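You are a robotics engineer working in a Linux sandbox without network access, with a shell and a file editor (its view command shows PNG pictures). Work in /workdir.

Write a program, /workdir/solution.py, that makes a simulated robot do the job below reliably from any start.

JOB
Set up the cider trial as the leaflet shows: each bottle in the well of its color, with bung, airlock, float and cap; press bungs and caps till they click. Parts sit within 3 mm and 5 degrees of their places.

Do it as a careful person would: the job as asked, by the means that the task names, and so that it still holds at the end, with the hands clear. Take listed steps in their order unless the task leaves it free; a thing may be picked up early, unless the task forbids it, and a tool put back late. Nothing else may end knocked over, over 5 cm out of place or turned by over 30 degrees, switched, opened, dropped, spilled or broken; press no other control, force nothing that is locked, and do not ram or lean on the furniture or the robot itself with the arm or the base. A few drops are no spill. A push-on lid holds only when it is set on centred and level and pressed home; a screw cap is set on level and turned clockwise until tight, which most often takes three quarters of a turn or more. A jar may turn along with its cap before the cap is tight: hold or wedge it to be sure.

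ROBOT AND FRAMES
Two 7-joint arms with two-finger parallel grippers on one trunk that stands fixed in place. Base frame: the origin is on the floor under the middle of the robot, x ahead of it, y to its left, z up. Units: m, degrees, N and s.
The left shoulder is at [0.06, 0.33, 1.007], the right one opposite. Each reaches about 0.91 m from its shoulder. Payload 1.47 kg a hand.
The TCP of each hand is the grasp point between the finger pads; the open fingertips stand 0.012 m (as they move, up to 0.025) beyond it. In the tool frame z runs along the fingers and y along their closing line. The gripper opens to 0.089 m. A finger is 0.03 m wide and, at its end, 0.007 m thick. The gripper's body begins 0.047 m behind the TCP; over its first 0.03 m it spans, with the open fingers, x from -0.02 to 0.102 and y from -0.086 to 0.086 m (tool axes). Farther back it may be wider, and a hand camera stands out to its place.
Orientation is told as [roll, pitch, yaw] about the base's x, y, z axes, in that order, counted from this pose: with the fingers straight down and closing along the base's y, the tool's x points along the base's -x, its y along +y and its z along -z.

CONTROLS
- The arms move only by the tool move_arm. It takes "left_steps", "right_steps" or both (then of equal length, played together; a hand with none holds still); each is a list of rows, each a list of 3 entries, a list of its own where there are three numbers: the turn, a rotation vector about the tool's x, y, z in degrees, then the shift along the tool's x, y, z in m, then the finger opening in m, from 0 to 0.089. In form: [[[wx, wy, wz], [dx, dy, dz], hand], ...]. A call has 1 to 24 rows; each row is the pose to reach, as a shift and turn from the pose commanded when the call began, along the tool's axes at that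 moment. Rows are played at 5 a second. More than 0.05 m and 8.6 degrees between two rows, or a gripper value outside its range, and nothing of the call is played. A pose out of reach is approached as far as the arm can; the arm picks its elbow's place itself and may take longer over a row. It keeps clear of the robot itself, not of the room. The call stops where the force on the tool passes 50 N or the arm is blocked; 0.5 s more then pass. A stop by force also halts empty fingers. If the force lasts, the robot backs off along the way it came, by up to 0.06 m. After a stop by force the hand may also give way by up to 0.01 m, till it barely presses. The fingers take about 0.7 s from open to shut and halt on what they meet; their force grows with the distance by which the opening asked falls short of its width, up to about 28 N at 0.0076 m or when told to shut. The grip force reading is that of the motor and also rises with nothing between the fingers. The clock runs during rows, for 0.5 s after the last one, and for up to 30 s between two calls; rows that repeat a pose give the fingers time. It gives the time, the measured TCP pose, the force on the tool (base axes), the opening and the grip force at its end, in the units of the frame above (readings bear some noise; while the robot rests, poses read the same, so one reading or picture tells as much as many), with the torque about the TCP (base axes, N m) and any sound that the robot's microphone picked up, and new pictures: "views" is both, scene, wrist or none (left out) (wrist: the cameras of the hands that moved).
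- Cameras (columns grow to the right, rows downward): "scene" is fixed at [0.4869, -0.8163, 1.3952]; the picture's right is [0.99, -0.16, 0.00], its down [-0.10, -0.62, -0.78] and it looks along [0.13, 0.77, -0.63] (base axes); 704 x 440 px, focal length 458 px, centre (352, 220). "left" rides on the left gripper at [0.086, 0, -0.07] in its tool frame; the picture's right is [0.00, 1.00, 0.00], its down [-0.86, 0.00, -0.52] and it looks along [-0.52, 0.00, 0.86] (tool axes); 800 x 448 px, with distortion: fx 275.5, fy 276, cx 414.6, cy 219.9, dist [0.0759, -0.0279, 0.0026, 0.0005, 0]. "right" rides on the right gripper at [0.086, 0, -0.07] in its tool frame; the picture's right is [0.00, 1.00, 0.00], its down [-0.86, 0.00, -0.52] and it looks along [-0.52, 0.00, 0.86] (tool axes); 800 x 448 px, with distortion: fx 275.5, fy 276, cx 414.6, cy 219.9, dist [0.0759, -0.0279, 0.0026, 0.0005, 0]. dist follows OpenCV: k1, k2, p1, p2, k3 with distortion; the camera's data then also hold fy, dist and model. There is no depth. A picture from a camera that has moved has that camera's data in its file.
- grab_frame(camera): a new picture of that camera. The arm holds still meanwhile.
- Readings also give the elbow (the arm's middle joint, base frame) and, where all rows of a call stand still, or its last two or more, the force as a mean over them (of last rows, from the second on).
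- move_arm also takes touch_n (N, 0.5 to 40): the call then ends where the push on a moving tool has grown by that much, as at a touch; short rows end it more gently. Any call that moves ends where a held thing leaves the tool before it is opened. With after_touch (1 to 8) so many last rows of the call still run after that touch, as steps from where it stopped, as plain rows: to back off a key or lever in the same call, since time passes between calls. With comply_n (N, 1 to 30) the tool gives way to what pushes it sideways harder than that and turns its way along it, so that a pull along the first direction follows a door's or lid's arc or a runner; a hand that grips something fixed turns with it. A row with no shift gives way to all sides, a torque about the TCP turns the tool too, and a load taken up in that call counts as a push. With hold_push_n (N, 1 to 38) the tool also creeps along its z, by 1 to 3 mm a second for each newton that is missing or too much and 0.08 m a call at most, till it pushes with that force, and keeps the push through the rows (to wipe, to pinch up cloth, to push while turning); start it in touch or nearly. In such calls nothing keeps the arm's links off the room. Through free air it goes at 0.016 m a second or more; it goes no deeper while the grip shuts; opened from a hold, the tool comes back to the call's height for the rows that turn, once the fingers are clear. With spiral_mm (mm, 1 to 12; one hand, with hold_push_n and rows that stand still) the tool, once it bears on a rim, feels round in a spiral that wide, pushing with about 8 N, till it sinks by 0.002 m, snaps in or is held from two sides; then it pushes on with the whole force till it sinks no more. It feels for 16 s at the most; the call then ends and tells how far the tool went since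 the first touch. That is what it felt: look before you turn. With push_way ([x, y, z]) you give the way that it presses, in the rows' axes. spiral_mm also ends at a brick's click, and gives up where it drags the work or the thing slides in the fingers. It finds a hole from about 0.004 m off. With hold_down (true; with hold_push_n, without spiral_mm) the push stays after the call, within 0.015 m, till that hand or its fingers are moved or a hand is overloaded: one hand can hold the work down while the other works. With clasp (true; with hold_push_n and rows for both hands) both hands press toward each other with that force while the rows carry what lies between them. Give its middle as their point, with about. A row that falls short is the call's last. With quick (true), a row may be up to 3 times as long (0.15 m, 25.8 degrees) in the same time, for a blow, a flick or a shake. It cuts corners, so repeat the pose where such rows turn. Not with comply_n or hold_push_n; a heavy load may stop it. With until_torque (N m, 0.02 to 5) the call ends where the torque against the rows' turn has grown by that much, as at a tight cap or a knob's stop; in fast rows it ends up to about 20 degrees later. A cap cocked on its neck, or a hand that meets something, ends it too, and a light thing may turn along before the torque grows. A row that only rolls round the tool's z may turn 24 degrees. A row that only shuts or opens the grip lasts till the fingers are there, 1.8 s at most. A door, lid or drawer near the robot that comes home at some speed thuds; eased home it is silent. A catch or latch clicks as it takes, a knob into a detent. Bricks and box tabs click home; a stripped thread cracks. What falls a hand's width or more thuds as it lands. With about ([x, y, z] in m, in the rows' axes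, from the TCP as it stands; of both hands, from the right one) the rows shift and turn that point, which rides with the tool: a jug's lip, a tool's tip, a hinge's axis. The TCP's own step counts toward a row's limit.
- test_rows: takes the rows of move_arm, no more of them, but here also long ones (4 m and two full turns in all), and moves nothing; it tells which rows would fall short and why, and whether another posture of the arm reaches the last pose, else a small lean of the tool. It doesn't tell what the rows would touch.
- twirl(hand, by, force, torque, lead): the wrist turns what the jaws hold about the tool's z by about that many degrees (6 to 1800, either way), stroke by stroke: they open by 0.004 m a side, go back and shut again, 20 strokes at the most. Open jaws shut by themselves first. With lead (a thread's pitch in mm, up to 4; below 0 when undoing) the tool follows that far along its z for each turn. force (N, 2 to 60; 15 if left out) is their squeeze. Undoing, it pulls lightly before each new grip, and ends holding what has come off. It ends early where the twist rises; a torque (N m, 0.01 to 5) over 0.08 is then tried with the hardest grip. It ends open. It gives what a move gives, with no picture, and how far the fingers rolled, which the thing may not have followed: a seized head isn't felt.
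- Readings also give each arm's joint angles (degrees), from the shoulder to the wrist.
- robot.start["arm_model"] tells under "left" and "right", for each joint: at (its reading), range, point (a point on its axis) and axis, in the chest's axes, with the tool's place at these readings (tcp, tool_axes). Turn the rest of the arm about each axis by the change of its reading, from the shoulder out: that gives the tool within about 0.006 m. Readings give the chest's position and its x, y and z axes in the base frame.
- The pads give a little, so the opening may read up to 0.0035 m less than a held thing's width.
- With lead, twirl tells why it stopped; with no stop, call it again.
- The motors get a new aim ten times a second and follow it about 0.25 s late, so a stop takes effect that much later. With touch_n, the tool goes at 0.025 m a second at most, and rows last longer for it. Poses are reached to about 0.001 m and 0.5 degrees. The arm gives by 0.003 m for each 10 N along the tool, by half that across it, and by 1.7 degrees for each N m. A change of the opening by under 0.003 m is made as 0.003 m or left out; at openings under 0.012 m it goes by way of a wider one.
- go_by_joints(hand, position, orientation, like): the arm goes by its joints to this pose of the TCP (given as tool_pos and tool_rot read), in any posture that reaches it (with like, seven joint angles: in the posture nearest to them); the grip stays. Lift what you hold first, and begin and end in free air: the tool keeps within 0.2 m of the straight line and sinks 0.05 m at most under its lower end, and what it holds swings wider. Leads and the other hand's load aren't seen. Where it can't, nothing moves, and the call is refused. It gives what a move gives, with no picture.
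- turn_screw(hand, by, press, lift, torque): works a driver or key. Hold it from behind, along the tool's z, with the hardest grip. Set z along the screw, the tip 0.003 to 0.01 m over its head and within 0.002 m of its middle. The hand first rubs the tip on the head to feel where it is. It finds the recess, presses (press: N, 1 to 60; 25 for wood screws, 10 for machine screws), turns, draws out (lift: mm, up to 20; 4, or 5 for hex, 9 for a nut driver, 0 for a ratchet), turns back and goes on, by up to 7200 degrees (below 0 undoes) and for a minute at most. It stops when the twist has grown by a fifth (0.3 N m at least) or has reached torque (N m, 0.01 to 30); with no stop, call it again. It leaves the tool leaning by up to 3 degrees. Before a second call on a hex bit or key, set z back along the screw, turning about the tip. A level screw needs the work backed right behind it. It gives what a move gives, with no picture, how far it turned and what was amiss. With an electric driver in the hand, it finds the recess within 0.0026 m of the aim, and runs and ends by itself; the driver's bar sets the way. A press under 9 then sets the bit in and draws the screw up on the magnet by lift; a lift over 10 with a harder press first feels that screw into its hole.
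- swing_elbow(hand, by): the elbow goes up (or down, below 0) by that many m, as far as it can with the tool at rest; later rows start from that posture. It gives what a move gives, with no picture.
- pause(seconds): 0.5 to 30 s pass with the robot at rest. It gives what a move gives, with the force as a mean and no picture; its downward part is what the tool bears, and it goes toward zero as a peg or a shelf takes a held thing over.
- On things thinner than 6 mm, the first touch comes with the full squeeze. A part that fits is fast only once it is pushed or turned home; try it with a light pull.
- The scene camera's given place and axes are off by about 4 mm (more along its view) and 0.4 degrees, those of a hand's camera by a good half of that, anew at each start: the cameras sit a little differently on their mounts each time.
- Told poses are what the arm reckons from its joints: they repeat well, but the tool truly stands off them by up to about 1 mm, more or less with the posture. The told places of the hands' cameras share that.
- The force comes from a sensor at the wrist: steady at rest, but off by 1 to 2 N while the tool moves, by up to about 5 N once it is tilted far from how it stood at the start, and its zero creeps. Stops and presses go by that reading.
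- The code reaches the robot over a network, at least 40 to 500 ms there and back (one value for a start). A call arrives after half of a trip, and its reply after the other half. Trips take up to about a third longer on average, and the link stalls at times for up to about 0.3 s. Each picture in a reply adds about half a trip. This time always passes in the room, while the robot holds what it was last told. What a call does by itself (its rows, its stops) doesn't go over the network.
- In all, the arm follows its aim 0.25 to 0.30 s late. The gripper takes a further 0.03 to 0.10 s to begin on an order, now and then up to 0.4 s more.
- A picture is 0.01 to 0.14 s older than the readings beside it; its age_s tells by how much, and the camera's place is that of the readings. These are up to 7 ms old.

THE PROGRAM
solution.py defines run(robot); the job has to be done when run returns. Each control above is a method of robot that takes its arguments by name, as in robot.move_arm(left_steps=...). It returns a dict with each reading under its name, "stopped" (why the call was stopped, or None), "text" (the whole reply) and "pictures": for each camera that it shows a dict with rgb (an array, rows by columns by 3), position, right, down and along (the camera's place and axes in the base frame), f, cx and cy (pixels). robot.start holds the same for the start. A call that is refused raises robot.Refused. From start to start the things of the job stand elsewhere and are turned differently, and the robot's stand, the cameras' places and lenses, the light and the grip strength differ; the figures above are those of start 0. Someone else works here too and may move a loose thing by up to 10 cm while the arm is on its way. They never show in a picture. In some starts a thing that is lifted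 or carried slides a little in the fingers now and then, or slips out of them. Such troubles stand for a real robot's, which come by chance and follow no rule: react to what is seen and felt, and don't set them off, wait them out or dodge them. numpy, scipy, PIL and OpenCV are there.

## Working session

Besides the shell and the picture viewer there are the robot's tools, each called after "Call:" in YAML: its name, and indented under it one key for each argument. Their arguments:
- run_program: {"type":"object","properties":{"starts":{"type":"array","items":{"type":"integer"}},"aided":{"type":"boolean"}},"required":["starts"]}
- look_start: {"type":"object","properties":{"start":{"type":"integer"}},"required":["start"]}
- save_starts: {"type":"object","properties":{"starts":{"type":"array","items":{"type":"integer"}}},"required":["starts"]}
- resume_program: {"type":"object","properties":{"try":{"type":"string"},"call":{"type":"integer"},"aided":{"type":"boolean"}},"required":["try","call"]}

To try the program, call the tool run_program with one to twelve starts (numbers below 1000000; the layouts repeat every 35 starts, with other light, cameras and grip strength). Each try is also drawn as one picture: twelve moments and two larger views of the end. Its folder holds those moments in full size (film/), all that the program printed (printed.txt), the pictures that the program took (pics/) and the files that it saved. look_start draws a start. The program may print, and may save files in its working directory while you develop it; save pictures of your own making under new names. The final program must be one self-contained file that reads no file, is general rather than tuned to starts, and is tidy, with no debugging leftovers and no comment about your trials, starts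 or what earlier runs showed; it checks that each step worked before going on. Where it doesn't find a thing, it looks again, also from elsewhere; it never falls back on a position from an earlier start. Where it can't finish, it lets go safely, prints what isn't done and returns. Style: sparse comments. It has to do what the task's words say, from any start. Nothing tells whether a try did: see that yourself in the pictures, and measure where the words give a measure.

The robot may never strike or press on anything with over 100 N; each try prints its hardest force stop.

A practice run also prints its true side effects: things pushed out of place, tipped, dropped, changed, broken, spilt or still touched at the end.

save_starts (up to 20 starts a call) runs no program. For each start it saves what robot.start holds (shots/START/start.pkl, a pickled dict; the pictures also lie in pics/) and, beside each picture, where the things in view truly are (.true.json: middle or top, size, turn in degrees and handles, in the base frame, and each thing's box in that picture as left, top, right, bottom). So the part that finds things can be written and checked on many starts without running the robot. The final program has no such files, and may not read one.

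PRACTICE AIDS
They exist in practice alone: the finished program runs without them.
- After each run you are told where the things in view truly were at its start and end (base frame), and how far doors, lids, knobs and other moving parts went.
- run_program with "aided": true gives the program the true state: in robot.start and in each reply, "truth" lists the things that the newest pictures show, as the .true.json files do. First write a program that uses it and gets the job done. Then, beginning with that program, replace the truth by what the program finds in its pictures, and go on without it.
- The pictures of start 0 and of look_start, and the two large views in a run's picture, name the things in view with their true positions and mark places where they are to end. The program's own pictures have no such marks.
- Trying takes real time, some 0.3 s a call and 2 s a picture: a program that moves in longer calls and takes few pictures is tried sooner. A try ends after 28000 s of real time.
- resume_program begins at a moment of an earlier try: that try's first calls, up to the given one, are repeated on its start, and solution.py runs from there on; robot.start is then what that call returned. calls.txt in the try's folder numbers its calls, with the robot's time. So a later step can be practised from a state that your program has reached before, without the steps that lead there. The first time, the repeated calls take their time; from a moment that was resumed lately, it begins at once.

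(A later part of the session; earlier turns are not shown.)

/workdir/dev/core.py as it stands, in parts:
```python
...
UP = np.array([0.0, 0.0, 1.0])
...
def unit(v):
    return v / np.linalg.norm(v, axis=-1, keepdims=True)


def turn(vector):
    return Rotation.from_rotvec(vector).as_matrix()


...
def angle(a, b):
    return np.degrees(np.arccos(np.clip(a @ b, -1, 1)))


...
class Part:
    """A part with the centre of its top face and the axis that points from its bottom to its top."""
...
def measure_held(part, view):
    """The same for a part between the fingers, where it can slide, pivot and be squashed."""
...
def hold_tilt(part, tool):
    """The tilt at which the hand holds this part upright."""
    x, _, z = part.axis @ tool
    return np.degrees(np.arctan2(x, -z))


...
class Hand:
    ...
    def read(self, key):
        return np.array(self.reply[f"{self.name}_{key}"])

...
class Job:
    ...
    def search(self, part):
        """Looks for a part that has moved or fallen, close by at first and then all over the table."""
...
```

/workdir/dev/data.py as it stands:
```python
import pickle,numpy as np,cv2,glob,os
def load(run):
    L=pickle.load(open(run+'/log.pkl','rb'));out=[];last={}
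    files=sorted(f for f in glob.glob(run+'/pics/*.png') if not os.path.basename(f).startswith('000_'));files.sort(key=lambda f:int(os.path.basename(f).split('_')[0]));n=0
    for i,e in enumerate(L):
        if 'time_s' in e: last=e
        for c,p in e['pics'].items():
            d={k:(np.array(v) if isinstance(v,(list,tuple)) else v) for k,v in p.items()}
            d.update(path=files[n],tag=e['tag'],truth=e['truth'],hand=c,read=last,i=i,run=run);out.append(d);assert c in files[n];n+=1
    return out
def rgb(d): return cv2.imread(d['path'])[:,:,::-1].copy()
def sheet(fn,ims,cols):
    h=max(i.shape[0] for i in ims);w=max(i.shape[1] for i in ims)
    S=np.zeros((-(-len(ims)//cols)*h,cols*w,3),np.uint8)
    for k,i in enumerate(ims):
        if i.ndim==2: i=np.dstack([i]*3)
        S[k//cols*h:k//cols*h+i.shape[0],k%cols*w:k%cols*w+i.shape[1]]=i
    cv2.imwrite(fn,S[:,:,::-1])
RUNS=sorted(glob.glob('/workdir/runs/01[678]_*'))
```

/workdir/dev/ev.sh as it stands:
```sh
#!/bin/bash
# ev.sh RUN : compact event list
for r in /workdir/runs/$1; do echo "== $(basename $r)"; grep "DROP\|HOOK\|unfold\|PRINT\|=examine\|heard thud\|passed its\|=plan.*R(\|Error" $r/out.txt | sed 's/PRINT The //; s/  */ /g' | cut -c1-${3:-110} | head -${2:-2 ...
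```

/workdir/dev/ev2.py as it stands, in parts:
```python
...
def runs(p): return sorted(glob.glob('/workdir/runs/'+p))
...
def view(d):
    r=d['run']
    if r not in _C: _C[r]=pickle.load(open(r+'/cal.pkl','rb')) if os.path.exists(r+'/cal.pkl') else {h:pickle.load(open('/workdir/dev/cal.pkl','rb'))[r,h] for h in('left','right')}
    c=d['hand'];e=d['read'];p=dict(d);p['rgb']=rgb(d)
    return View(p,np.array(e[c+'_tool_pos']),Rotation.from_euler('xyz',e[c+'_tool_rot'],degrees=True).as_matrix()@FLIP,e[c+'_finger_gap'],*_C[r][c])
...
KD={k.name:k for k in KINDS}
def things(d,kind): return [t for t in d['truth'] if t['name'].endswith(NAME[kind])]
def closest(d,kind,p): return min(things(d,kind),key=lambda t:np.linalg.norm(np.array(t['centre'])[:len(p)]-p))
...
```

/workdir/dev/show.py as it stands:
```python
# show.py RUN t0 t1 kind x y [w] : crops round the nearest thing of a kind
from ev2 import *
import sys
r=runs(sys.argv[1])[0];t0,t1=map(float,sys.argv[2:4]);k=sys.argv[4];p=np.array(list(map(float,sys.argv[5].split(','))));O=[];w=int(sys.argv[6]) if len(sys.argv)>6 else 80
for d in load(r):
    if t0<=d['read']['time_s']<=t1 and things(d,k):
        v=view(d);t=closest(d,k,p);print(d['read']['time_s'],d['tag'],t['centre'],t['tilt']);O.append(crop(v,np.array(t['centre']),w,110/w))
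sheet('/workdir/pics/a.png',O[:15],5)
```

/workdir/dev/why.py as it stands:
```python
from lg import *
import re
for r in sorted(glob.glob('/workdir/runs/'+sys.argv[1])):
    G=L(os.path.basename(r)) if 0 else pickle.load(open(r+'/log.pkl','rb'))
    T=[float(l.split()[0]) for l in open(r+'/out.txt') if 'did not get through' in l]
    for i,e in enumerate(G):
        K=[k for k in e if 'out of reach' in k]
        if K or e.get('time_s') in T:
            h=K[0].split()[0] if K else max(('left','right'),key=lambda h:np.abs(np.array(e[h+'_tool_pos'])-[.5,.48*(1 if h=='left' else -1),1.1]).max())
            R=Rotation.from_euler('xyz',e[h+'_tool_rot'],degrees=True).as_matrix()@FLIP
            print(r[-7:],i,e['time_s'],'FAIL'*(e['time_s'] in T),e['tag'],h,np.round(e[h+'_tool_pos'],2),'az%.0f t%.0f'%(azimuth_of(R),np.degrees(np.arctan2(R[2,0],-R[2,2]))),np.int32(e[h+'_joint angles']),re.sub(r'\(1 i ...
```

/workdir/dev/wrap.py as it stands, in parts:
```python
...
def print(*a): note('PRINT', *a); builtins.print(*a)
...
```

```bash
cd /workdir/dev; cp v2.py v2_c2.py; cp v3.py v3_c2.py; cp m2.py m2_c2.py; ./ev.sh '024_start2[01]' 70 130
```

```text
== 024_start20
 3.5 unfold left [ 28. -5. 3. 109. 0. 76. -150.] [ 2. -24. -13. 127. -0. 48. -11.]
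 7.4 unfold right [-62. -47. 37. 124. 26. 96. 148.] [ 2. -24. -13. 126. 0. 48. -12.]
 270.3 DROP tumble bung [0.624 0.327 0.814]
 291.3 =examine (bung[0.5784 0.3423 0.7691][-0.21 -0.88 0.42] 0.966) cpu 5s
 420.5 DROP tumble airlock [ 0.67 -0.498 0.805]
 447.4 =examine (airlock[ 0.6693 -0.5225 0.7563][-0.37 -0.93 -0.01] 0.978) cpu 7s
 513.4 unfold right [ 56. 23. -100. 95. -143. -63. 150.] [ 4. -25. -14. 126. -1. 48. -11.]
 540.2 DROP tumble airlock [ 0.669 -0.498 0.806]
 566.9 =examine (airlock[ 0.736 -0.532 0.7568][-0.32 -0.95 -0. ] 0.973) cpu 7s
 566.9 airlock: no hand can get at it.
 590.7 =examine (airlock[ 0.736 -0.532 0.7567][-0.32 -0.95 -0.01] 0.984) cpu 7s
 590.7 airlock: no hand can get at it.
 599.6 airlock: no hand can get at it.
 616.6 =examine (airlock[ 0.736 -0.532 0.7562][-0.32 -0.95 -0.01] 0.995) cpu 8s
 616.6 airlock: no hand can get at it.
 648.6 DROP tumble float [ 0.621 -0.345 0.813]
 671.3 unfold right [-77. -39. 45. 129. 41. 55. -30.] [ 3. -24. -14. 126. -0. 48. -11.]
 688.7 =examine (float[ 0.6428 -0.4045 0.7595][ 0.07 -1. -0.02] 0.802) cpu 3s
 688.7 =plan (right G(4,30,w42) ([ 0.669 -0.498 0.74 ] R(-15,30)))
 718.0 =plan (right G(345,30,w42) ([ 0.621 -0.345 0.748] R(-2,30)))
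 969.2 float: it is not where it was.
1021.4 DROP float [ 0.765 -0.311 0.844]
1022.8 float: dropped.
1039.4 =examine (float[ 0.7656 -0.3113 0.7888] 0.823) cpu 3s
1095.7 DROP tumble cap [ 0.669 -0.498 0.805]
1115.8 =examine (cap[ 0.667 -0.5011 0.7408][-0.07 0.06 -1. ] 0.912)
1115.8 =plan (right G(-16,60,w39) ([ 0.669 -0.498 0.74 ] R(-99,-30)))
1172.0 unfold right [ 18. -30. -31. 130. -24. 48. 18.] [ 3. -24. -14. 126. -0. 48. -11.]
1341.7 DROP tumble cap [0.601 0.069 0.804]
1371.9 unfold left [ 42. -40. -46. 128. -43. 56. 31.] [ 3. -24. -14. 126. -0. 48. -11.]
1383.1 =examine (cap[0.5975 0.0705 0.7411][-0. 0. -1.] 0.957)
1383.1 =plan (left G(-26,60,w39) ([0.624 0.126 0.74 ] R(43,-30)))
1416.8 =plan (right G(42,30,w39) ([0.6 0.069 0.74 ] R(36,30)))
1429.4 unfold right [-132. 44. 131. 127. -48. 60. 34.] [ 3. -24. -14. 126. -0. 48. -11.]
1520.0 unfold left [ 86. -9. -95. 93. 165. -57. -168.] [ 2. -24. -13. 126. 0. 48. -12.]
1575.7 DROP tumble cap [ 0.714 -0.372 0.813]
1596.5 =examine (cap[ 0.7135 -0.3801 0.749 ][-0. 0. -1.] 0.986)
1596.5 =plan (right G(11,60,w39) ([ 0.714 -0.372 0.748] R(80,-30)))
1696.8 PRINT Not done in well 1: airlock, float, cap.
== 024_start21
 3.4 unfold left [ 29. 2. 5. 107. -0. 71. -145.] [ 2. -24. -13. 126. 0. 48. -12.]
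 6.7 unfold right [ 73. -43. -42. 127. -27. 88. -139.] [ 4. -25. -14. 126. -0. 48. -11.]
 176.1 DROP tumble bung [0.702 0.495 0.803]
 199.5 =examine (bung[0.7935 0.4397 0.7407][-0. 0. -1.] 0.988) cpu 5s
 199.5 =plan (left G(23,60,w36) ([0.669 0.357 0.746] R(66,-30)))
 293.8 unfold left [ 89. 49. -129. 127. 54. 64. -38.] [ 3. -25. -14. 127. -0. 48. -11.]
 389.7 =examine (bung[0.6851 0.2828 0.7757] 1.000) cpu 5s
 430.5 bung: the arm did not get through.
 459.2 bung: it is not where it was.
 477.4 =examine (bung[ 0.5753 -0.1255 0.7593][-0.69 0.6 0.4 ] 0.971) cpu 5s
 516.5 bung: the arm did not get through.
 522.3 bung: the arm did not get through.
 533.4 bung: it is not where it was.
 551.6 =examine (bung[ 0.5732 -0.1407 0.76 ][-0.86 -0.31 0.4 ] 0.988) cpu 5s
 551.6 =plan (right G(20,30,w36) ([0.591 0.006 0.738] R(32,30)))
 622.2 bung: the arm did not get through.
 644.2 bung: the arm did not get through.
 646.6 bung: the arm did not get through.
 657.0 unfold left [ 90. -32. -75. 97. 131. -68. -141.] [ 4. -25. -15. 126. -1. 48. -11.]
 674.7 =examine (bung[0.7752 0.2862 0.7758] 0.991) cpu 5s
 737.4 bung: it is not where it was.
 761.0 =examine (bung[ 0.584 -0.133 0.7673] 0.968) cpu 5s
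 830.4 bung: it is not where it was.
 951.4 =examine (bung[0.8436 0.6029 0.7701][ 0.08 1. -0.01] 0.104) cpu 6s
 975.2 bung: it was not found.
1070.0 bung: it was not found.
1135.6 DROP airlock [ 0.67 -0.242 0.862]
1137.2 airlock: dropped.
1155.3 =examine (airlock[ 0.6732 -0.2411 0.819 ] 0.954) cpu 7s
1218.7 DROP tumble float [ 0.588 -0.135 0.804]
1221.8 heard thud, thud
1235.2 unfold right [ 120. 30. -147. 129. 27. 48. -20.] [ 3. -24. -14. 126. -0. 48. -11.]
1252.1 =examine (float[ 0.9827 -0.2748 0.7958][ 0.78 -0.11 0.61] 0.277) cpu 4s
1290.1 =examine (float[0.92 0.2254 0.7732][-0.85 0.52 -0.1 ] 0.181) cpu 3s
1302.4 =examine (float[0.94 0.1731 0.7605][0.8 0.32 0.5 ] 0.112) cpu 3s
1319.0 =examine (float[0.9054 0.1382 0.778 ][0.71 0.03 0.71] 0.405) cpu 3s
1330.6 =examine (float[1.0207 0.2242 0.7749][ 1. 0.01 -0.02] 0.485) cpu 3s
1361.7 =examine (float[0.9127 0.2117 0.8052][-0.87 -0.18 0.45] 0.341) cpu 3s
1400.0 =examine (float[0.937 0.5082 0.8031][ 0.61 -0.65 0.45] 0.097) cpu 3s
1442.9 =examine (float[0.9344 0.5811 0.7872] 0.000) cpu 4s
1459.7 =examine (float[1.0013 0.215 0.7959][ 0.02 1. -0.07] 0.217)
1470.4 =examine (float[0.9646 0.2274 0.7623][-0.7 0.6 -0.39] 0.212) cpu 3s
1497.6 =examine (float[ 0.9849 -0.2754 0.7848][-0.75 0.36 -0.55] 0.154) cpu 4s
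1524.7 =examine (float[1.0008 0.2253 0.7771][ 1. 0.01 -0.02] 0.533) cpu 3s
1524.7 float: it was not found.
1547.2 =examine (float[0.932 0.5079 0.8064][ 0.45 -0.77 0.46] 0.086) cpu 4s
1567.4 =examine (float[0.8987 0.55 0.7839] 0.000) cpu 4s
1608.4 =examine (float[0.9727 0.2231 0.7769][-0.99 -0.04 -0.14] 0.487) cpu 3s
1619.8 =examine (float[0.9554 0.2266 0.7818][-0.69 0.34 -0.65] 0.402) cpu 3s
1642.3 =examine (float[0.9563 0.1548 0.8104][0.89 0.23 0.38] 0.278) cpu 3s
1673.2 unfold left [ 116. 32. -144. 129. 30. 50. -22.] [ 3. -24. -14. 126. -0. 48. -11.]
1685.7 =examine (float[0.9884 0.1893 0.8082][ 0.31 -0.84 0.45] 0.130) cpu 3s
1720.3 =examine (float[0.9209 0.2253 0.7582][-0.86 0.51 -0. ] 0.177) cpu 3s
1732.3 =examine (float[0.901 0.2235 0.7797][-0.84 0.16 0.52] 0.344) cpu 3s
1756.8 =examine (float[0.9431 0.1744 0.7616][0.8 0.33 0.51] 0.129) cpu 3s
1768.8 =examine (float[0.9011 0.1632 0.7787][0.44 0.72 0.53] 0.270)
1808.0 =examine (float[0.9079 0.2211 0.7813][ 0.83 -0.32 0.45] 0.461) cpu 3s
1830.9 =examine (float[ 0.9825 -0.2597 0.7606][0.97 0.1 0.24] 0.234) cpu 4s
1848.7 float: it was not found.
1856.8 float: it is not where it was.
1872.6 =examine (float[ 0.7423 -0.3419 0.7883] 0.768) cpu 3s
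1935.6 DROP tumble float [ 0.589 -0.135 0.803]
1968.5 =examine (float[ 0.5868 -0.1349 0.7511][-0.16 0.99 -0. ] 0.870) cpu 4s
2031.7 HOOK trouble the arm did not get through
2114.4 HOOK trouble the arm did not get through
2184.8 PRINT Not done in well 1: bung, airlock, float, cap.
```

```bash
cd /workdir/dev; python why.py '024_*'; cat ev2.py; cat t16.py | head -40
```

```text
start21 208 430.5 FAIL insert bung left [ 0.69 -0.08  0.92] az-33 t30 [ 41  39 -11  80  11  31  -6] 
start21 244 516.5 FAIL insert bung right [ 0.69 -0.08  0.94] az22 t42 [ 18  22   2 113  -5   3   4] 
start21 246 522.3 FAIL put_down bung right [ 0.58 -0.15  0.79] az19 t40 [ 23  27  -6 139  -5 -26   5] 
start21 292 622.2 FAIL insert bung left [ 0.68 -0.07  0.94] az-33 t67 [  57   37  -27   89  157   11 -142] 
start21 300 644.2 FAIL pick bung left [0.51 0.39 1.06] az10 t34 [ 165    4 -170  106  176  -43 -173] row 11: joint 3, 5 at its end ; short by 0.01 m and 1.0 degrees)
start21 302 646.6 FAIL search bung left [0.51 0.4  1.1 ] az12 t34 [ 164    3 -171   98  175  -51 -173] row 1: joint 3, 5, 7 at its end ; short by 0.007 m and 1.0 degrees)
start21 304 649.9  search bung left [0.5  0.47 1.1 ] az19 t30 [ 155   -1 -170   92  175  -56 -175] row 5: joint 3, 5, 7 at its end ; short by 0.011 m and 2.0 degrees)
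start21 918 2031.7 FAIL  right [ 0.58 -0.21  0.8 ] az-47 t-16 [   0   81   58   24  136  -91 -113] row 2: joint 6 at its end ; short by 0.008 m and 3.0 degrees)
start21 962 2113.0   right [ 0.64 -0.41  0.8 ] az-62 t5 [ -16   80   63   28  113  -84 -109] row 4: the arm is stretched; short by 0.001 m and 3.0 degrees)
start21 963 2114.4 FAIL  right [ 0.63 -0.4   0.81] az-63 t3 [ -18   73   50   38  129  -79 -106] 
start24 341 891.1  insert bung left [0.52 0.16 0.91] az-24 t91 [  54    5  -35  160  174   76 -175] row 4: joint 5, 7 at its end ; short by 0.014 m and 3.0 degrees)
start24 342 892.2  insert bung left [0.52 0.16 0.92] az-23 t91 [  54    5  -35  160  175   76 -175] row 1: joint 5, 7 at its end ; short by 0.005 m and 1.0 degrees)
start24 343 893.3 FAIL insert bung left [0.52 0.16 0.92] az-24 t91 [  53    4  -35  160  175   76 -175] row 1: joint 5, 7 at its end ; short by 0.004 m and 1.0 degrees)
import pickle,glob,os,numpy as np,cv2
from core import *
from data import load,rgb,sheet
np.set_printoptions(suppress=True,precision=3,linewidth=220)
def runs(p): return sorted(glob.glob('/workdir/runs/'+p))
_C={}
def view(d):
    r=d['run']
    if r not in _C: _C[r]=pickle.load(open(r+'/cal.pkl','rb')) if os.path.exists(r+'/cal.pkl') else {h:pickle.load(open('/workdir/dev/cal.pkl','rb'))[r,h] for h in('left','right')}
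    c=d['hand'];e=d['read'];p=dict(d);p['rgb']=rgb(d)
    return View(p,np.array(e[c+'_tool_pos']),Rotation.from_euler('xyz',e[c+'_tool_rot'],degrees=True).as_matrix()@FLIP,e[c+'_finger_gap'],*_C[r][c])
def top(o): return np.array([*o['centre'][:2],o['foot_top_z'][1]])
NAME={'bottle':'bottle','bung':'rubber bung','airlock':'airlock','float':'airlock float','cap':'dust cap','block':'block'}
KD={k.name:k for k in KINDS}
def things(d,kind): return [t for t in d['truth'] if t['name'].endswith(NAME[kind])]
def closest(d,kind,p): return min(things(d,kind),key=lambda t:np.linalg.norm(np.array(t['centre'])[:len(p)]-p))
def crop(v,p,w=50,s=4,marks=()):
    u=v.project(p).round().astype(int);im=cv2.getRectSubPix(np.clip(v.lens['rgb']*1.,0,255).astype(np.uint8),(2*w+1,2*w+1),(float(u[0]),float(u[1])))
    im=cv2.resize(im,None,fx=s,fy=s,interpolation=cv2.INTER_CUBIC)
    for P in marks:
        for q in (v.project(P)-u+w+.5)*s-.5: cv2.circle(im,(int(round(q[0])),int(round(q[1]))),1,(255,0,255),-1)
    return im
from ev2 import *
import core
class R: start={'chest position':[0,0,1.007],**{h+k:v for h in('left','right') for k,v in(('_tool_pos',[.5,0,1]),('_tool_rot',[0,0,0]))}}
def job(r):
    D=load(r);V=[view(d) for d in D if d['tag'].startswith(('over','survey'))];J=Job(R);ok=J.take_stock(V);J.map_table(V);return J,D,ok
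if __name__=='__main__':
  O=[]
  for r in runs('021*')+runs('018*')[:10]:
    J,D,ok=job(r);g=J.ground();im=cv2.applyColorMap(np.uint8(np.clip(np.sqrt(np.maximum(g-J.table,0)/.3)*255,0,255)),cv2.COLORMAP_TURBO)[:,:,::-1].copy()
    im[J.floors[0]&(g<J.table+.002)]=(200,200,200)
    J.loose=[p for p in J.loose if p.kind not in(BOTTLE,)]
    for s in J.free_spots(None): cv2.circle(im,tuple(int(c) for c in cells(s)[::-1]),3,(255,0,0),-1)
    O.append(im[::-1,::-1]);print(ok,end=' ')
  sheet('/workdir/pics/a.png',O,3)
```

```bash
cd /workdir; awk '$1>170 && $1<850' runs/024_start21/out.txt | grep -v "=identify" | sed 's/  */ /g' | cut -c1-120 | head -170
```

```text
 176.1 DROP tumble bung [0.702 0.495 0.803]
 179.2 >mount #88 bung[0.59 0.2769 0.7749] site[ 0.692 -0.078]
 179.2 >search #88 bung[0.59 0.2769 0.7749]
 188.7 >examine #93 bung[0.7939 0.4396 0.7415][ 0. -0. -1.]
 199.5 =examine (bung[0.7935 0.4397 0.7407][-0. 0. -1.] 0.988) cpu 5s
 199.5 >plan #99 bung[0.7935 0.4397 0.7407][-0. 0. -1.] site[ 0.692 -0.078]
 199.5 =plan (left G(23,60,w36) ([0.669 0.357 0.746] R(66,-30)))
 199.5 >pick #99 left bung[0.7935 0.4397 0.7407][-0. 0. -1.] G(23,60,w36)
 207.6 =measure (bung[0.7934 0.44 0.7403][-0. 0. -1.] 1.000)
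 207.6 =measure (bung[0.7934 0.44 0.739 ][-0. 0. -1.] 1.000)
 210.2 =measure (bung[0.7932 0.4399 0.739 ][ 0. 0. -1.] 0.963)
 210.2 =measure (bung[0.7934 0.44 0.7381][-0. -0. -1.] 1.000)
 212.9 =measure (bung[0.793 0.4401 0.7384][-0. 0.01 -1. ] 0.989)
 212.9 =measure (bung[0.7932 0.4401 0.7378][-0.01 0.01 -1. ] 0.995)
 214.8 =pick True
 214.8 >put_down #106 left bung[0.7932 0.4401 0.7378][-0.01 0.01 -1. ] [0.669 0.357 0.746] R(66,-30)
 224.0 stopped stopped in row 9 (left hand): the force on the tool changed by as much as was asked; the c
 224.0 release at [0.6798 0.382 0.7786] F [0.2 0.2 0.3] part z 0.7678
 227.4 >plan #111 bung[0.6667 0.3521 0.7677][-0.38 -0.82 0.42] site[ 0.692 -0.078]
 227.4 =plan (left G(-114,-15,w36) None)
 227.4 >pick #111 left bung[0.6667 0.3521 0.7677][-0.38 -0.82 0.42] G(-114,-15,w36)
 231.7 =measure (bung[0.6684 0.3542 0.7667][-0.4 -0.86 0.32] 0.582)
 231.7 =measure (bung[0.6672 0.3513 0.7658][-0.41 -0.9 0.14] 0.838)
 241.4 =measure (bung[0.6669 0.3516 0.764 ][-0.42 -0.91 0.01] 1.000)
 241.4 =measure (bung[0.667 0.3519 0.7635][-0.43 -0.9 -0.01] 0.973)
 244.9 =measure (bung[0.6667 0.3517 0.7636][-0.42 -0.9 -0.03] 0.960)
 244.9 =measure (bung[0.6669 0.352 0.7635][-0.43 -0.9 -0.01] 0.949)
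 246.8 =pick True
 246.8 >insert #119 left bung[0.6669 0.352 0.7635][-0.43 -0.9 -0.01] site[ 0.692 -0.078]
 257.6 =measure_held (bung[ 0.5864 -0.0451 0.926 ][ 0.02 -0.01 1. ] 0.660)
 257.6 =measure (bottle[ 0.6912 -0.0787 0.8831] 0.000)
 265.8 stopped stopped in row 11 (left hand): the force on the tool changed by as much as was asked; the 
 270.3 =measure_held (bung[ 0.596 -0.0178 0.9271] 1.000)
 270.3 =measure (bottle[ 0.6912 -0.0787 0.8831] 0.000)
 280.3 stopped stopped in row 14 (left hand): the force on the tool changed by as much as was asked; the 
 280.3 release at [ 0.6712 -0.0652 0.9049] F [0.6 0.6 0.6] part z 0.9016
 283.5 >seated #134 bung[ 0.6912 -0.0787 0.8951] site[ 0.692 -0.078]
 293.8 unfold left [ 89. 49. -129. 127. 54. 64. -38.] [ 3. -25. -14. 127. -0. 48. -11.]
 303.3 =measure (bung[ 0.6944 -0.0812 0.9012] 0.571)
 303.3 =measure (bung[ 0.6938 -0.0806 0.9016][-0.14 0.13 0.98] 0.639)
 303.3 =measure (bung[ 0.6934 -0.0803 0.9038][-0.14 0.13 0.98] 0.622)
 303.3 =seated False
 303.3 >plan #142 bung[ 0.6938 -0.0806 0.9016][-0.14 0.13 0.98] site[ 0.692 -0.078]
 303.3 =plan (left G(-33,30,w36) None)
 303.3 >pick #142 left bung[ 0.6938 -0.0806 0.9016][-0.14 0.13 0.98] G(-33,30,w36)
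 305.3 =measure (bung[ 0.6937 -0.0805 0.902 ][-0.14 0.13 0.98] 0.571)
 305.3 =measure (bung[ 0.6933 -0.0804 0.9051][-0.14 0.13 0.98] 0.549)
 307.4 =measure (bung[ 0.6944 -0.0802 0.9055][-0.13 0.13 0.98] 0.694)
 307.4 =measure (bung[ 0.6946 -0.0803 0.907 ][-0.11 0.13 0.99] 0.720)
 309.8 =measure (bung[ 0.6953 -0.0809 0.9068][-0.11 0.12 0.99] 0.650)
 309.8 =measure (bung[ 0.6948 -0.0809 0.9058][-0.09 0.09 0.99] 0.634)
 311.4 =pick True
 311.4 >insert #149 left bung[ 0.6948 -0.0809 0.9058][-0.09 0.09 0.99] site[ 0.692 -0.078]
 313.6 =measure_held (bung[ 0.6446 -0.048 0.9273] 0.564)
 313.6 =measure (bottle[ 0.6916 -0.0792 0.8832] 1.000)
 322.0 stopped stopped in row 13 (left hand): the force on the tool changed by as much as was asked; the 
 326.0 =measure_held (bung[ 0.6451 -0.0476 0.9295] 0.481)
 326.0 =measure (bottle[ 0.6918 -0.0791 0.8832] 1.000)
 333.3 stopped stopped in row 14 (left hand): the force on the tool changed by as much as was asked; the 
 337.3 =measure_held (bung[ 0.6426 -0.0461 0.9301] 0.537)
 337.3 =measure (bottle[ 0.6912 -0.079 0.8833] 1.000)
 343.4 stopped stopped in row 14 (left hand): the force on the tool changed by as much as was asked; the 
 343.4 release at [ 0.6916 -0.0782 0.9243] F [0.4 0.3 0.6] part z 0.9049
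 346.4 >seated #168 bung[ 0.6912 -0.079 0.8953] site[ 0.692 -0.078]
 349.8 =measure (bung[ 0.6885 -0.0757 0.8966] 0.399)
 349.8 =measure (bung[ 0.6882 -0.0756 0.897 ][-0.07 0.09 0.99] 0.471)
 349.8 =measure (bung[ 0.6897 -0.0764 0.9048][-0.05 0.06 1. ] 0.396)
 349.8 =seated False
 349.8 >search #172 bung[ 0.6912 -0.079 0.8953]
 369.4 >examine #180 bung[0.6842 0.2837 0.7736]
 389.7 =examine (bung[0.6851 0.2828 0.7757] 1.000) cpu 5s
 389.7 >plan #188 bung[0.6851 0.2828 0.7757] site[ 0.692 -0.078]
 389.7 =plan (left G(26,30,w36) None)
 389.7 >pick #188 left bung[0.6851 0.2828 0.7757] G(26,30,w36)
 397.0 =measure (bung[0.6848 0.2828 0.7761] 1.000)
 397.0 =measure (bung[0.6848 0.2828 0.7773] 1.000)
 399.5 =measure (bung[0.6851 0.2838 0.7771] 1.000)
 399.5 =measure (bung[0.6847 0.2834 0.7755] 0.910)
 401.6 =measure (bung[0.6848 0.2834 0.776 ] 1.000)
 401.6 =measure (bung[0.6848 0.2834 0.776 ] 0.984)
 403.4 =pick True
 403.4 >insert #195 left bung[0.6848 0.2834 0.776 ] site[ 0.692 -0.078]
 411.3 =measure_held (bung[ 0.6454 -0.0498 0.9301] 0.987)
 411.3 =measure (bottle[ 0.6958 -0.0847 0.8833] 0.297)
 419.3 stopped stopped in row 9 (left hand): the force on the tool changed by as much as was asked; the c
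 424.6 =measure_held (bung[ 0.6401 -0.0455 0.934 ] 0.516)
 424.6 =measure (bottle[ 0.6851 -0.073 0.8833] 0.336)
 430.5 PRINT The bung: the arm did not get through.
 430.5 >recover #209 bung[0.6848 0.2834 0.776 ]
 432.2 >put_down #210 left bung[0.6848 0.2834 0.776 ] [ 0.588 -0.135 0.738] R(-41,30)
 440.8 release at [ 0.5871 -0.1349 0.7763] F [0.7 0. 0. ] part z 0.7583
 444.2 >plan #215 bung[ 0.588 -0.135 0.7664] site[ 0.692 -0.078]
 444.2 =plan (right G(20,30,w36) None)
 444.2 >pick #215 right bung[ 0.588 -0.135 0.7664] G(20,30,w36)
 459.2 =measure (bung[ 0.5834 -0.1326 0.7662] 0.356)
 459.2 PRINT The bung: it is not where it was.
 459.2 >recover #219 bung[ 0.588 -0.135 0.7664]
 461.0 >search #220 bung[ 0.588 -0.135 0.7664]
 466.2 >examine #224 bung[ 0.575 -0.1254 0.7582][-0.7 0.61 0.38]
 477.4 =examine (bung[ 0.5753 -0.1255 0.7593][-0.69 0.6 0.4 ] 0.971) cpu 5s
 477.4 >plan #230 bung[ 0.5753 -0.1255 0.7593][-0.69 0.6 0.4 ] site[ 0.692 -0.078]
 477.4 =plan (right G(139,-25,w36) None)
 477.4 >pick #230 right bung[ 0.5753 -0.1255 0.7593][-0.69 0.6 0.4 ] G(139,-25,w36)
 484.2 =measure (bung[ 0.5751 -0.1252 0.7588][-0.69 0.61 0.39] 0.971)
 484.2 =measure (bung[ 0.5751 -0.1252 0.7576][-0.69 0.6 0.39] 0.957)
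 494.3 =measure (bung[ 0.5765 -0.1266 0.7584][-0.68 0.62 0.39] 1.000)
 494.3 =measure (bung[ 0.5751 -0.1253 0.7595][-0.7 0.6 0.39] 0.994)
 497.2 =measure (bung[ 0.5751 -0.1259 0.7604][-0.7 0.59 0.4 ] 0.671)
 497.2 =measure (bung[ 0.5751 -0.1255 0.76 ][-0.7 0.59 0.41] 0.771)
 499.1 =pick True
 499.1 >insert #238 right bung[ 0.5751 -0.1255 0.76 ][-0.7 0.59 0.41] site[ 0.692 -0.078]
 510.9 =measure_held (bung[ 0.6413 -0.0986 0.9319] 1.000)
 510.9 =measure (bottle[ 0.687 -0.0759 0.8833] 0.359)
 516.5 PRINT The bung: the arm did not get through.
 516.5 >recover #245 bung[ 0.5751 -0.1255 0.76 ][-0.7 0.59 0.41]
 518.1 >put_down #246 right bung[ 0.5751 -0.1255 0.76 ][-0.7 0.59 0.41] [ 0.588 -0.135 0.738] R(20,41)
 522.3 PRINT The bung: the arm did not get through.
 522.3 >recover #247 bung[ 0.5751 -0.1255 0.76 ][-0.7 0.59 0.41]
 523.9 >put_down #248 right bung[ 0.5751 -0.1255 0.76 ][-0.7 0.59 0.41] [ 0.588 -0.135 0.738] R(20,41)
 528.1 stopped stopped in row 9 (right hand): the force on the tool changed by as much as was asked; the 
 528.1 release at [ 0.5831 -0.1374 0.7837] F [-0.2 0.3 0.6] part z 0.7676
 531.4 >plan #252 bung[ 0.588 -0.135 0.7664] site[ 0.692 -0.078]
 531.4 =plan (right G(20,30,w36) None)
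 531.4 >pick #252 right bung[ 0.588 -0.135 0.7664] G(20,30,w36)
 533.4 =measure (bung[ 0.5831 -0.1368 0.7661] 0.361)
 533.4 PRINT The bung: it is not where it was.
 533.4 >recover #254 bung[ 0.588 -0.135 0.7664]
 535.2 >search #255 bung[ 0.588 -0.135 0.7664]
 540.4 >examine #259 bung[ 0.573 -0.1407 0.7593][-0.87 -0.31 0.39]
 551.6 =examine (bung[ 0.5732 -0.1407 0.76 ][-0.86 -0.31 0.4 ] 0.988) cpu 5s
 551.6 >plan #265 bung[ 0.5732 -0.1407 0.76 ][-0.86 -0.31 0.4 ] site[ 0.692 -0.078]
 551.6 =plan (right G(20,30,w36) ([0.591 0.006 0.738] R(32,30)))
 551.6 >pick #265 right bung[ 0.5732 -0.1407 0.76 ][-0.86 -0.31 0.4 ] G(20,30,w36)
 559.5 =measure (bung[ 0.5729 -0.1409 0.7596][-0.86 -0.33 0.4 ] 0.957)
 559.5 =measure (bung[ 0.573 -0.1409 0.7581][-0.86 -0.32 0.4 ] 0.971)
 561.4 =measure (bung[ 0.5728 -0.1409 0.7584][-0.85 -0.32 0.41] 0.927)
 561.4 =measure (bung[ 0.5729 -0.1408 0.7591][-0.86 -0.32 0.41] 0.934)
 564.2 =measure (bung[ 0.5728 -0.1409 0.7597][-0.85 -0.31 0.43] 0.883)
 564.2 =measure (bung[ 0.5729 -0.1408 0.7603][-0.85 -0.32 0.42] 0.870)
 566.1 =pick True
 566.1 >put_down #272 right bung[ 0.5729 -0.1408 0.7603][-0.85 -0.32 0.42] [0.591 0.006 0.738] R(32,30)
 573.4 stopped stopped in row 9 (right hand): the force on the tool changed by as much as was asked; the 
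 573.4 release at [0.5885 0.0041 0.7724] F [0.1 0.2 0.5] part z 0.7606
 577.0 >plan #276 bung[0.5864 0.0031 0.7597][-0.77 -0.48 0.42] site[ 0.692 -0.078]
 577.0 =plan (left G(-148,0,w36) None)
 577.0 >pick #276 left bung[0.5864 0.0031 0.7597][-0.77 -0.48 0.42] G(-148,0,w36)
 592.5 =measure (bung[0.5869 0.0038 0.7591][-0.78 -0.48 0.4 ] 0.985)
 592.5 =measure (bung[0.587 0.0038 0.7582][-0.78 -0.48 0.4 ] 0.985)
 601.6 =measure (bung[0.5868 0.004 0.7583][-0.79 -0.47 0.41] 0.988)
 601.6 =measure (bung[0.587 0.004 0.758][-0.78 -0.48 0.4 ] 1.000)
 604.1 =measure (bung[0.5871 0.0045 0.7593][-0.78 -0.44 0.45] 0.885)
 604.1 =measure (bung[0.5868 0.0039 0.7591][-0.79 -0.47 0.39] 0.899)
 605.8 =pick True
 605.8 >insert #287 left bung[0.5868 0.0039 0.7591][-0.79 -0.47 0.39] site[ 0.692 -0.078]
 616.0 =measure_held (bung[ 0.6113 -0.028 0.9253] 0.750)
 616.0 =measure (bottle[ 0.6938 -0.0807 0.8833] 0.000)
 621.0 heard snap
 622.2 PRINT The bung: the arm did not get through.
 622.2 >recover #293 bung[0.5868 0.0039 0.7591][-0.79 -0.47 0.39]
 623.9 >put_down #294 left bung[0.5868 0.0039 0.7591][-0.79 -0.47 0.39] [ 0.588 -0.135 0.738] R(-41,60)
 632.4 release at [ 0.5782 -0.1258 0.7811] F [-0.3 0.8 3. ] part z 0.7614
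 635.4 >mount #299 bung[ 0.588 -0.135 0.7664] site[0.694 0.007]
 635.4 >plan #299 bung[ 0.588 -0.135 0.7664] site[0.694 0.007]
 635.4 =plan (right G(20,30,w36) None)
 635.4 >pick #299 right bung[ 0.588 -0.135 0.7664] G(20,30,w36)
 644.2 PRINT The bung: the arm did not get through.
 644.2 >recover #301 bung[ 0.588 -0.135 0.7664]
 645.8 >search #302 bung[ 0.588 -0.135 0.7664]
 646.6 PRINT The bung: the arm did not get through.
 646.6 >recover #303 bung[ 0.588 -0.135 0.7664]
```

```bash
cd /workdir/dev; python lg.py 024_start21 243 250 right bung | cut -c1-200; python - <<'E'
import re,glob,collections,numpy as np
Q=collections.defaultdict(list);S=collections.defaultdict(list)
for r in sorted(glob.glob('/workdir/runs/02[234]*')):
    L=open(r+'/out.txt').read().split('\n');tilt=None
    for i,l in enumerate(L):
        m=re.search(r'>pick .*G\((-?\d+),(-?\d+)',l)
        if m: tilt=int(m[2]); up='][' not in l.split('G(')[0]
        m=re.search(r'=measure_held \((\w+)\[.* (\d\.\d+)\)',l)
        if m:
            k=(m[1],'main' if up else 'lying');Q[k].append(float(m[2]))
            m2=re.search(r'=measure \(.* (\d\.\d+)\)',L[i+1])
            if m2: S[k].append(float(m2[1]))
for k in sorted(Q): print(k,len(Q[k]),'held',np.sort(Q[k])[:9].round(2),'med %.2f'%np.median(Q[k]),'seat',np.sort(S[k])[:9].round(2))
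E
```

```text
243 515.3 [ 0.6842 -0.0764  0.9393] az22 t41 sl190 F [-11.4   5.2  15.3] g 0.0292 [ 18  21   3 113  -5   4   4] [0.688, -0.075, 0.909] 5  
244 516.5 [ 0.6857 -0.0758  0.9365] az22 t42 sl190 F [-12.   10.   18.7] g 0.0292 [ 18  22   2 113  -5   3   4] [0.688, -0.074, 0.907] 9  
245 518.1 [ 0.6907 -0.0901  0.9579] az21 t41 sl184 F [ 0.   0.5 -0.2] g 0.0296 [ 18  19   2 111  -5   7   4] [0.693, -0.089, 0.929] 11  
246 522.3 [ 0.5837 -0.1539  0.7868] az19 t40 sl304 F [ 0.1  0.4 -0.3] g 0.0296 [ 23  27  -6 139  -5 -26   5] [0.591, -0.152, 0.76] 45  
247 523.9 [ 0.5847 -0.1536  0.827 ] az19 t40 sl310 F [ 0.4  0.  -0.4] g 0.0296 [ 23  20  -6 140  -5 -20   5] [0.592, -0.151, 0.8] 45  
248 525.7 [ 0.5836 -0.1367  0.802 ] az20 t41 sl303 F [0.3 0.2 0.1] g 0.0296 [ 24  25  -5 139  -5 -25   5] [0.591, -0.134, 0.776] 46  
249 528.1 [ 0.5831 -0.1374  0.7837] az20 t41 sl300 F [-0.2  0.3  0.6] g 0.0296 [ 24  29  -5 138  -5 -28   5] [0.59, -0.134, 0.757] 46  row 9 (right hand): the force on the to 
('airlock', 'lying') 3 held [0.92 0.97 0.98] med 0.97 seat [0.67 0.79 0.91]
('airlock', 'main') 46 held [0.55 0.57 0.58 0.59 0.61 0.61 0.79 0.86 0.9 ] med 0.94 seat [0.81 0.84 0.87 0.88 0.88 0.89 0.92 0.92 0.92]
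('bottle', 'main') 48 held [0.81 0.86 0.87 0.89 0.89 0.91 0.91 0.91 0.92] med 0.95 seat []
('bung', 'lying') 21 held [0.41 0.47 0.48 0.54 0.56 0.58 0.6  0.64 0.66] med 0.71 seat [0.   0.   0.   0.   0.   0.   0.35 0.36 0.46]
('bung', 'main') 40 held [0.52 0.86 0.91 0.92 0.93 0.93 0.94 0.94 0.95] med 1.00 seat [0.3  0.34 1.   1.   1.   1.   1.   1.   1.  ]
('cap', 'lying') 5 held [0.82 0.9  0.94 0.95 0.99] med 0.94 seat [0.7  0.77 0.85 0.86 0.9 ]
('cap', 'main') 31 held [0.88 0.9  0.91 0.91 0.92 0.92 0.92 0.93 0.94] med 0.97 seat [0.86 0.94 0.94 0.94 0.96 0.99 0.99 1.   1.  ]
('float', 'lying') 4 held [0.9  0.93 0.95 1.  ] med 0.94 seat [0.87 0.97 0.98 1.  ]
('float', 'main') 37 held [0.59 0.75 0.76 0.8  0.8  0.82 0.84 0.86 0.88] med 0.92 seat [0.87 0.88 0.9  0.97 0.97 0.98 0.98 0.98 0.98]
```

```bash
cd /workdir; grep -B1 -A4 "=measure_held (\(airlock\|float\|bung\).* 0\.\(5\|6[0-2]\)[0-9]*)" runs/02[234]*/out.txt | grep "held\|insert\|release" | grep -v "024_start21\|024_start24" | sed 's/runs.//; s/.out.txt//; s/  */ /g' | cut -c1-130 | head -40
```

```text
023_start13-2146.9 >insert #984 right float[0.5679 0.0018 0.7879] site[ 0.738 -0.138]
023_start13:2153.8 =measure_held (float[ 0.6874 -0.1537 1.0181] 0.594)
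023_start13-2165.9 =measure_held (float[ 0.6815 -0.1543 1.0086][0.02 0. 1. ] 0.751)
023_start9-2134.4 >insert #850 right airlock[ 0.5954 -0.1103 0.83 ] site[0.745 0.071]
023_start9:2140.1 =measure_held (airlock[0.6998 0.0442 0.9972][0.02 0.01 1. ] 0.590)
023_start9:2151.7 =measure_held (airlock[0.7003 0.0456 0.9972][0.03 0.01 1. ] 0.583)
023_start9:2161.6 =measure_held (airlock[0.6998 0.0461 0.9975][0.02 0.01 1. ] 0.574)
023_start9:2171.5 =measure_held (airlock[0.7003 0.0458 0.9979][0.02 0.01 1. ] 0.608)
023_start9:2184.1 =measure_held (airlock[0.6983 0.0442 0.9947][0.03 0.01 1. ] 0.607)
023_start9:2196.8 =measure_held (airlock[0.6972 0.0437 0.9952][0.02 0.01 1. ] 0.553)
```

```bash
cd /workdir; awk '$1>2120 && $1<2215' runs/023_start9/out.txt | sed 's/  */ /g' | cut -c1-120 | head -40; cd dev; python show.py 023_start9 2139 2152 airlock 0.7,0.04,0.96 160
```

```text
2123.1 =identify (airlock[ 0.5954 -0.1102 0.8299] 0.924)
2123.1 =examine (airlock[ 0.5954 -0.1102 0.8299] 0.924)
2123.1 >plan #843 airlock[ 0.5954 -0.1102 0.8299] site[0.745 0.071]
2123.1 =plan (right G(22,30,w33) None)
2123.1 >pick #843 right airlock[ 0.5954 -0.1102 0.8299] G(22,30,w33)
2126.1 =measure (airlock[ 0.5954 -0.1104 0.8303] 1.000)
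2126.1 =measure (airlock[ 0.5954 -0.1104 0.8316] 1.000)
2128.7 =measure (airlock[ 0.5957 -0.1101 0.8315] 1.000)
2128.7 =measure (airlock[ 0.5954 -0.1103 0.8303] 0.966)
2132.2 =measure (airlock[ 0.5954 -0.1103 0.83 ] 0.955)
2132.2 =measure (airlock[ 0.5954 -0.1103 0.83 ] 0.988)
2134.4 =pick True
2134.4 >insert #850 right airlock[ 0.5954 -0.1103 0.83 ] site[0.745 0.071]
2140.1 =measure_held (airlock[0.6998 0.0442 0.9972][0.02 0.01 1. ] 0.590)
2140.1 =measure (bung[0.7447 0.0713 0.8959] 0.951)
2147.2 stopped stopped in row 6 (right hand): the force on the tool changed by as much as was asked; the 
2151.7 =measure_held (airlock[0.7003 0.0456 0.9972][0.03 0.01 1. ] 0.583)
2151.7 =measure (bung[0.7444 0.0716 0.896 ] 0.967)
2157.1 stopped stopped in row 7 (right hand): the force on the tool changed by as much as was asked; the 
2161.6 =measure_held (airlock[0.6998 0.0461 0.9975][0.02 0.01 1. ] 0.574)
2161.6 =measure (bung[0.7443 0.0716 0.8961] 0.984)
2167.1 stopped stopped in row 6 (right hand): the force on the tool changed by as much as was asked; the 
2171.5 =measure_held (airlock[0.7003 0.0458 0.9979][0.02 0.01 1. ] 0.608)
2171.5 =measure (bung[0.7444 0.0715 0.8962] 0.967)
2179.6 stopped stopped in row 5 (right hand): the force on the tool changed by as much as was asked; the 
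2184.1 =measure_held (airlock[0.6983 0.0442 0.9947][0.03 0.01 1. ] 0.607)
2184.1 =measure (bung[0.7445 0.0715 0.8963] 0.952)
2192.3 stopped stopped in row 5 (right hand): the force on the tool changed by as much as was asked; the 
2196.8 =measure_held (airlock[0.6972 0.0437 0.9952][0.02 0.01 1. ] 0.553)
2196.8 =measure (bung[0.7445 0.0714 0.8964] 0.919)
2203.3 stopped stopped in row 5 (right hand): the force on the tool changed by as much as was asked; the 
2205.1 PRINT The airlock: it does not go in.
2205.1 >recover #886 airlock[ 0.5954 -0.1103 0.83 ]
2206.9 >put_down #887 right airlock[ 0.5954 -0.1103 0.83 ] [0.669 0.156 0.739] R(39,30)
2214.0 stopped stopped in row 9 (right hand): the force on the tool changed by as much as was asked; the 
2214.0 release at [0.6641 0.1516 0.8188] F [ 0.6 -0.1 -0.4] part z 0.8222
2140.1 insert airlock [0.694, 0.041, 0.955] 9
2151.7 insert airlock [0.695, 0.042, 0.955] 9
```

View /workdir/pics/a.png

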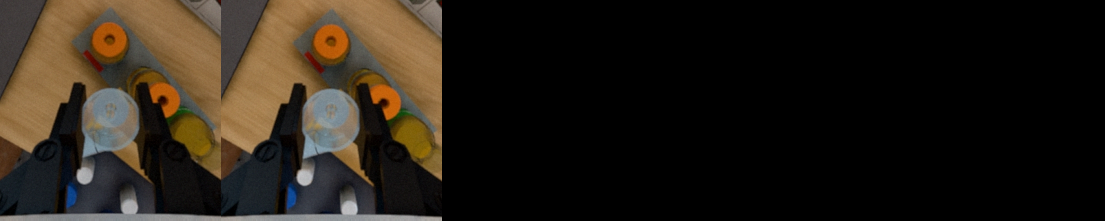

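```bash
cd /workdir/dev; cat data.py; cat > t28.py <<'E'
from ev2 import *
import re,sys
def cases():
    for r in runs('02[234]*'):
        D={round(d['read']['time_s'],1):d for d in load(r) if d['tag'].startswith('insert')}
        for l in open(r+'/out.txt'):
            m=re.match(r'\s*([\d.]+)\s+=measure_held \((\w+)\[(.*?)\](?:\[(.*?)\])? ([\d.]+)\)',l)
            if m:
                t=float(m[1]);k=min(D,key=lambda x:abs(x-t));d=D[k]
                if abs(k-t)>.6 or not d['truth'] or not things(d,m[2]): continue
                ax=unit(np.array(m[4].split(),float)) if m[4] else UP
                yield r,t,d,Part(KD[m[2]],np.array(m[3].split(),float),ax),float(m[5])
def pivoted(p,view,by):
    ax=turn(view.tool[:,1]*np.radians(by))@p.axis
    return Part(p.kind,p.top+(ax-p.axis)*p.kind.grip/2,ax)
if __name__=='__main__':
  for r,t,d,p,q in cases():
    v=view(d);T=closest(d,p.kind.name,p.middle)
    p=Part(p.kind,p.top,unit(p.axis-v.tool[:,1]*(p.axis@v.tool[:,1])))
    if q>.8 and abs(T['tilt']-angle(p.axis,UP))<3: continue
    F=[measure_held(pivoted(p,v,by),v) for by in (0,-5,5,-10,10,-15,15,-20,20,-30,30,-40,40,-55,55)]
    b=max(F,key=lambda f:f[1])
    print(r[-11:],t,p.kind.name,'h%.0f'%hold_tilt(Part(p.kind,p.top),v.tool),'true %d'%T['tilt'],'| was %.0f q%.2f e%.1f'%(angle(p.axis,UP),q,1000*np.linalg.norm(p.middle-T['centre'])),'| now %.0f q%.2f e%.1f'%(angle(b[0].axis,UP),b[1],1000*np.linalg.norm(b[0].middle-T['centre'])))
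E
python t28.py
```

```text
import pickle,numpy as np,cv2,glob,os
def load(run):
    L=pickle.load(open(run+'/log.pkl','rb'));out=[];last={}
    files=sorted(f for f in glob.glob(run+'/pics/*.png') if not os.path.basename(f).startswith('000_'));files.sort(key=lambda f:int(os.path.basename(f).split('_')[0]));n=0
    for i,e in enumerate(L):
        if 'time_s' in e: last=e
        for c,p in e['pics'].items():
            d={k:(np.array(v) if isinstance(v,(list,tuple)) else v) for k,v in p.items()}
            d.update(path=files[n],tag=e['tag'],truth=e['truth'],hand=c,read=last,i=i,run=run);out.append(d);assert c in files[n];n+=1
    return out
def rgb(d): return cv2.imread(d['path'])[:,:,::-1].copy()
def sheet(fn,ims,cols):
    h=max(i.shape[0] for i in ims);w=max(i.shape[1] for i in ims)
    S=np.zeros((-(-len(ims)//cols)*h,cols*w,3),np.uint8)
    for k,i in enumerate(ims):
        if i.ndim==2: i=np.dstack([i]*3)
        S[k//cols*h:k//cols*h+i.shape[0],k%cols*w:k%cols*w+i.shape[1]]=i
    cv2.imwrite(fn,S[:,:,::-1])
RUNS=sorted(glob.glob('/workdir/runs/01[678]_*'))
023_start13 2028.3 float h30 true 3 | was 0 q0.80 e6.7 | now 20 q0.85 e14.5
023_start13 2153.8 float h30 true 7 | was 0 q0.59 e4.6 | now 20 q0.82 e5.3
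023_start13 2165.9 float h30 true 8 | was 1 q0.75 e6.5 | now 5 q0.79 e7.9
023_start13 2179.0 float h30 true 12 | was 3 q0.76 e6.0 | now 18 q0.96 e2.6
023_start13 2180.8 float h33 true 8 | was 0 q0.80 e5.9 | now 15 q0.98 e2.6
023_start15 304.9 bung h67 true 2 | was 0 q0.76 e6.0 | now 11 q0.95 e5.7
/023_start9 1752.4 bung h66 true 2 | was 0 q0.71 e0.5 | now 11 q0.92 e5.7
/023_start9 2140.1 airlock h30 true 9 | was 1 q0.59 e6.4 | now 9 q0.83 e0.7
/023_start9 2151.7 airlock h30 true 9 | was 2 q0.58 e5.9 | now 22 q0.82 e8.7
/023_start9 2161.6 airlock h30 true 9 | was 1 q0.57 e6.4 | now 9 q0.79 e0.9
/023_start9 2171.5 airlock h30 true 9 | was 1 q0.61 e6.1 | now 9 q0.80 e1.4
/023_start9 2184.1 airlock h29 true 10 | was 2 q0.61 e6.7 | now 12 q0.87 e1.9
/023_start9 2196.8 airlock h30 true 9 | was 1 q0.55 e5.7 | now 11 q0.85 e2.2
/023_start9 2534.9 airlock h30 true 9 | was 4 q0.79 e4.2 | now 9 q1.00 e1.1
024_start21 257.6 bung h76 true 1 | was 1 q0.66 e7.9 | now 39 q1.00 e16.5
024_start21 313.6 bung h32 true 49 | was 0 q0.56 e7.9 | now 55 q0.73 e5.2
024_start21 326.0 bung h33 true 54 | was 0 q0.48 e6.3 | now 55 q0.69 e3.0
024_start21 337.3 bung h32 true 65 | was 0 q0.54 e6.5 | now 55 q0.75 e3.1
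024_start21 424.6 bung h30 true 16 | was 0 q0.52 e3.7 | now 20 q0.91 e3.3
024_start21 616.0 bung h67 true 2 | was 0 q0.75 e8.4 | now 14 q1.00 e8.8
024_start21 1992.9 float h62 true 4 | was 0 q0.95 e5.8 | now 2 q1.00 e1.4
024_start23 321.0 bung h69 true 3 | was 0 q0.74 e5.7 | now 1 q0.98 e7.1
024_start24 952.3 bung h66 true 1 | was 0 q0.69 e1.4 | now 40 q0.83 e4.7
024_start24 1056.1 bung h65 true 0 | was 0 q0.75 e0.4 | now 16 q0.88 e4.7
024_start24 1072.5 bung h64 true 2 | was 0 q0.58 e7.5 | now 22 q0.71 e12.4
024_start24 1088.4 bung h64 true 2 | was 0 q0.60 e7.1 | now 17 q0.81 e9.1
024_start24 1103.2 bung h65 true 2 | was 0 q0.64 e6.6 | now 17 q0.85 e8.6
024_start24 1116.2 bung h65 true 2 | was 0 q0.41 e12.4 | now 22 q0.61 e14.0
024_start24 1131.5 bung h64 true 2 | was 0 q0.47 e11.4 | now 21 q0.69 e12.7
```

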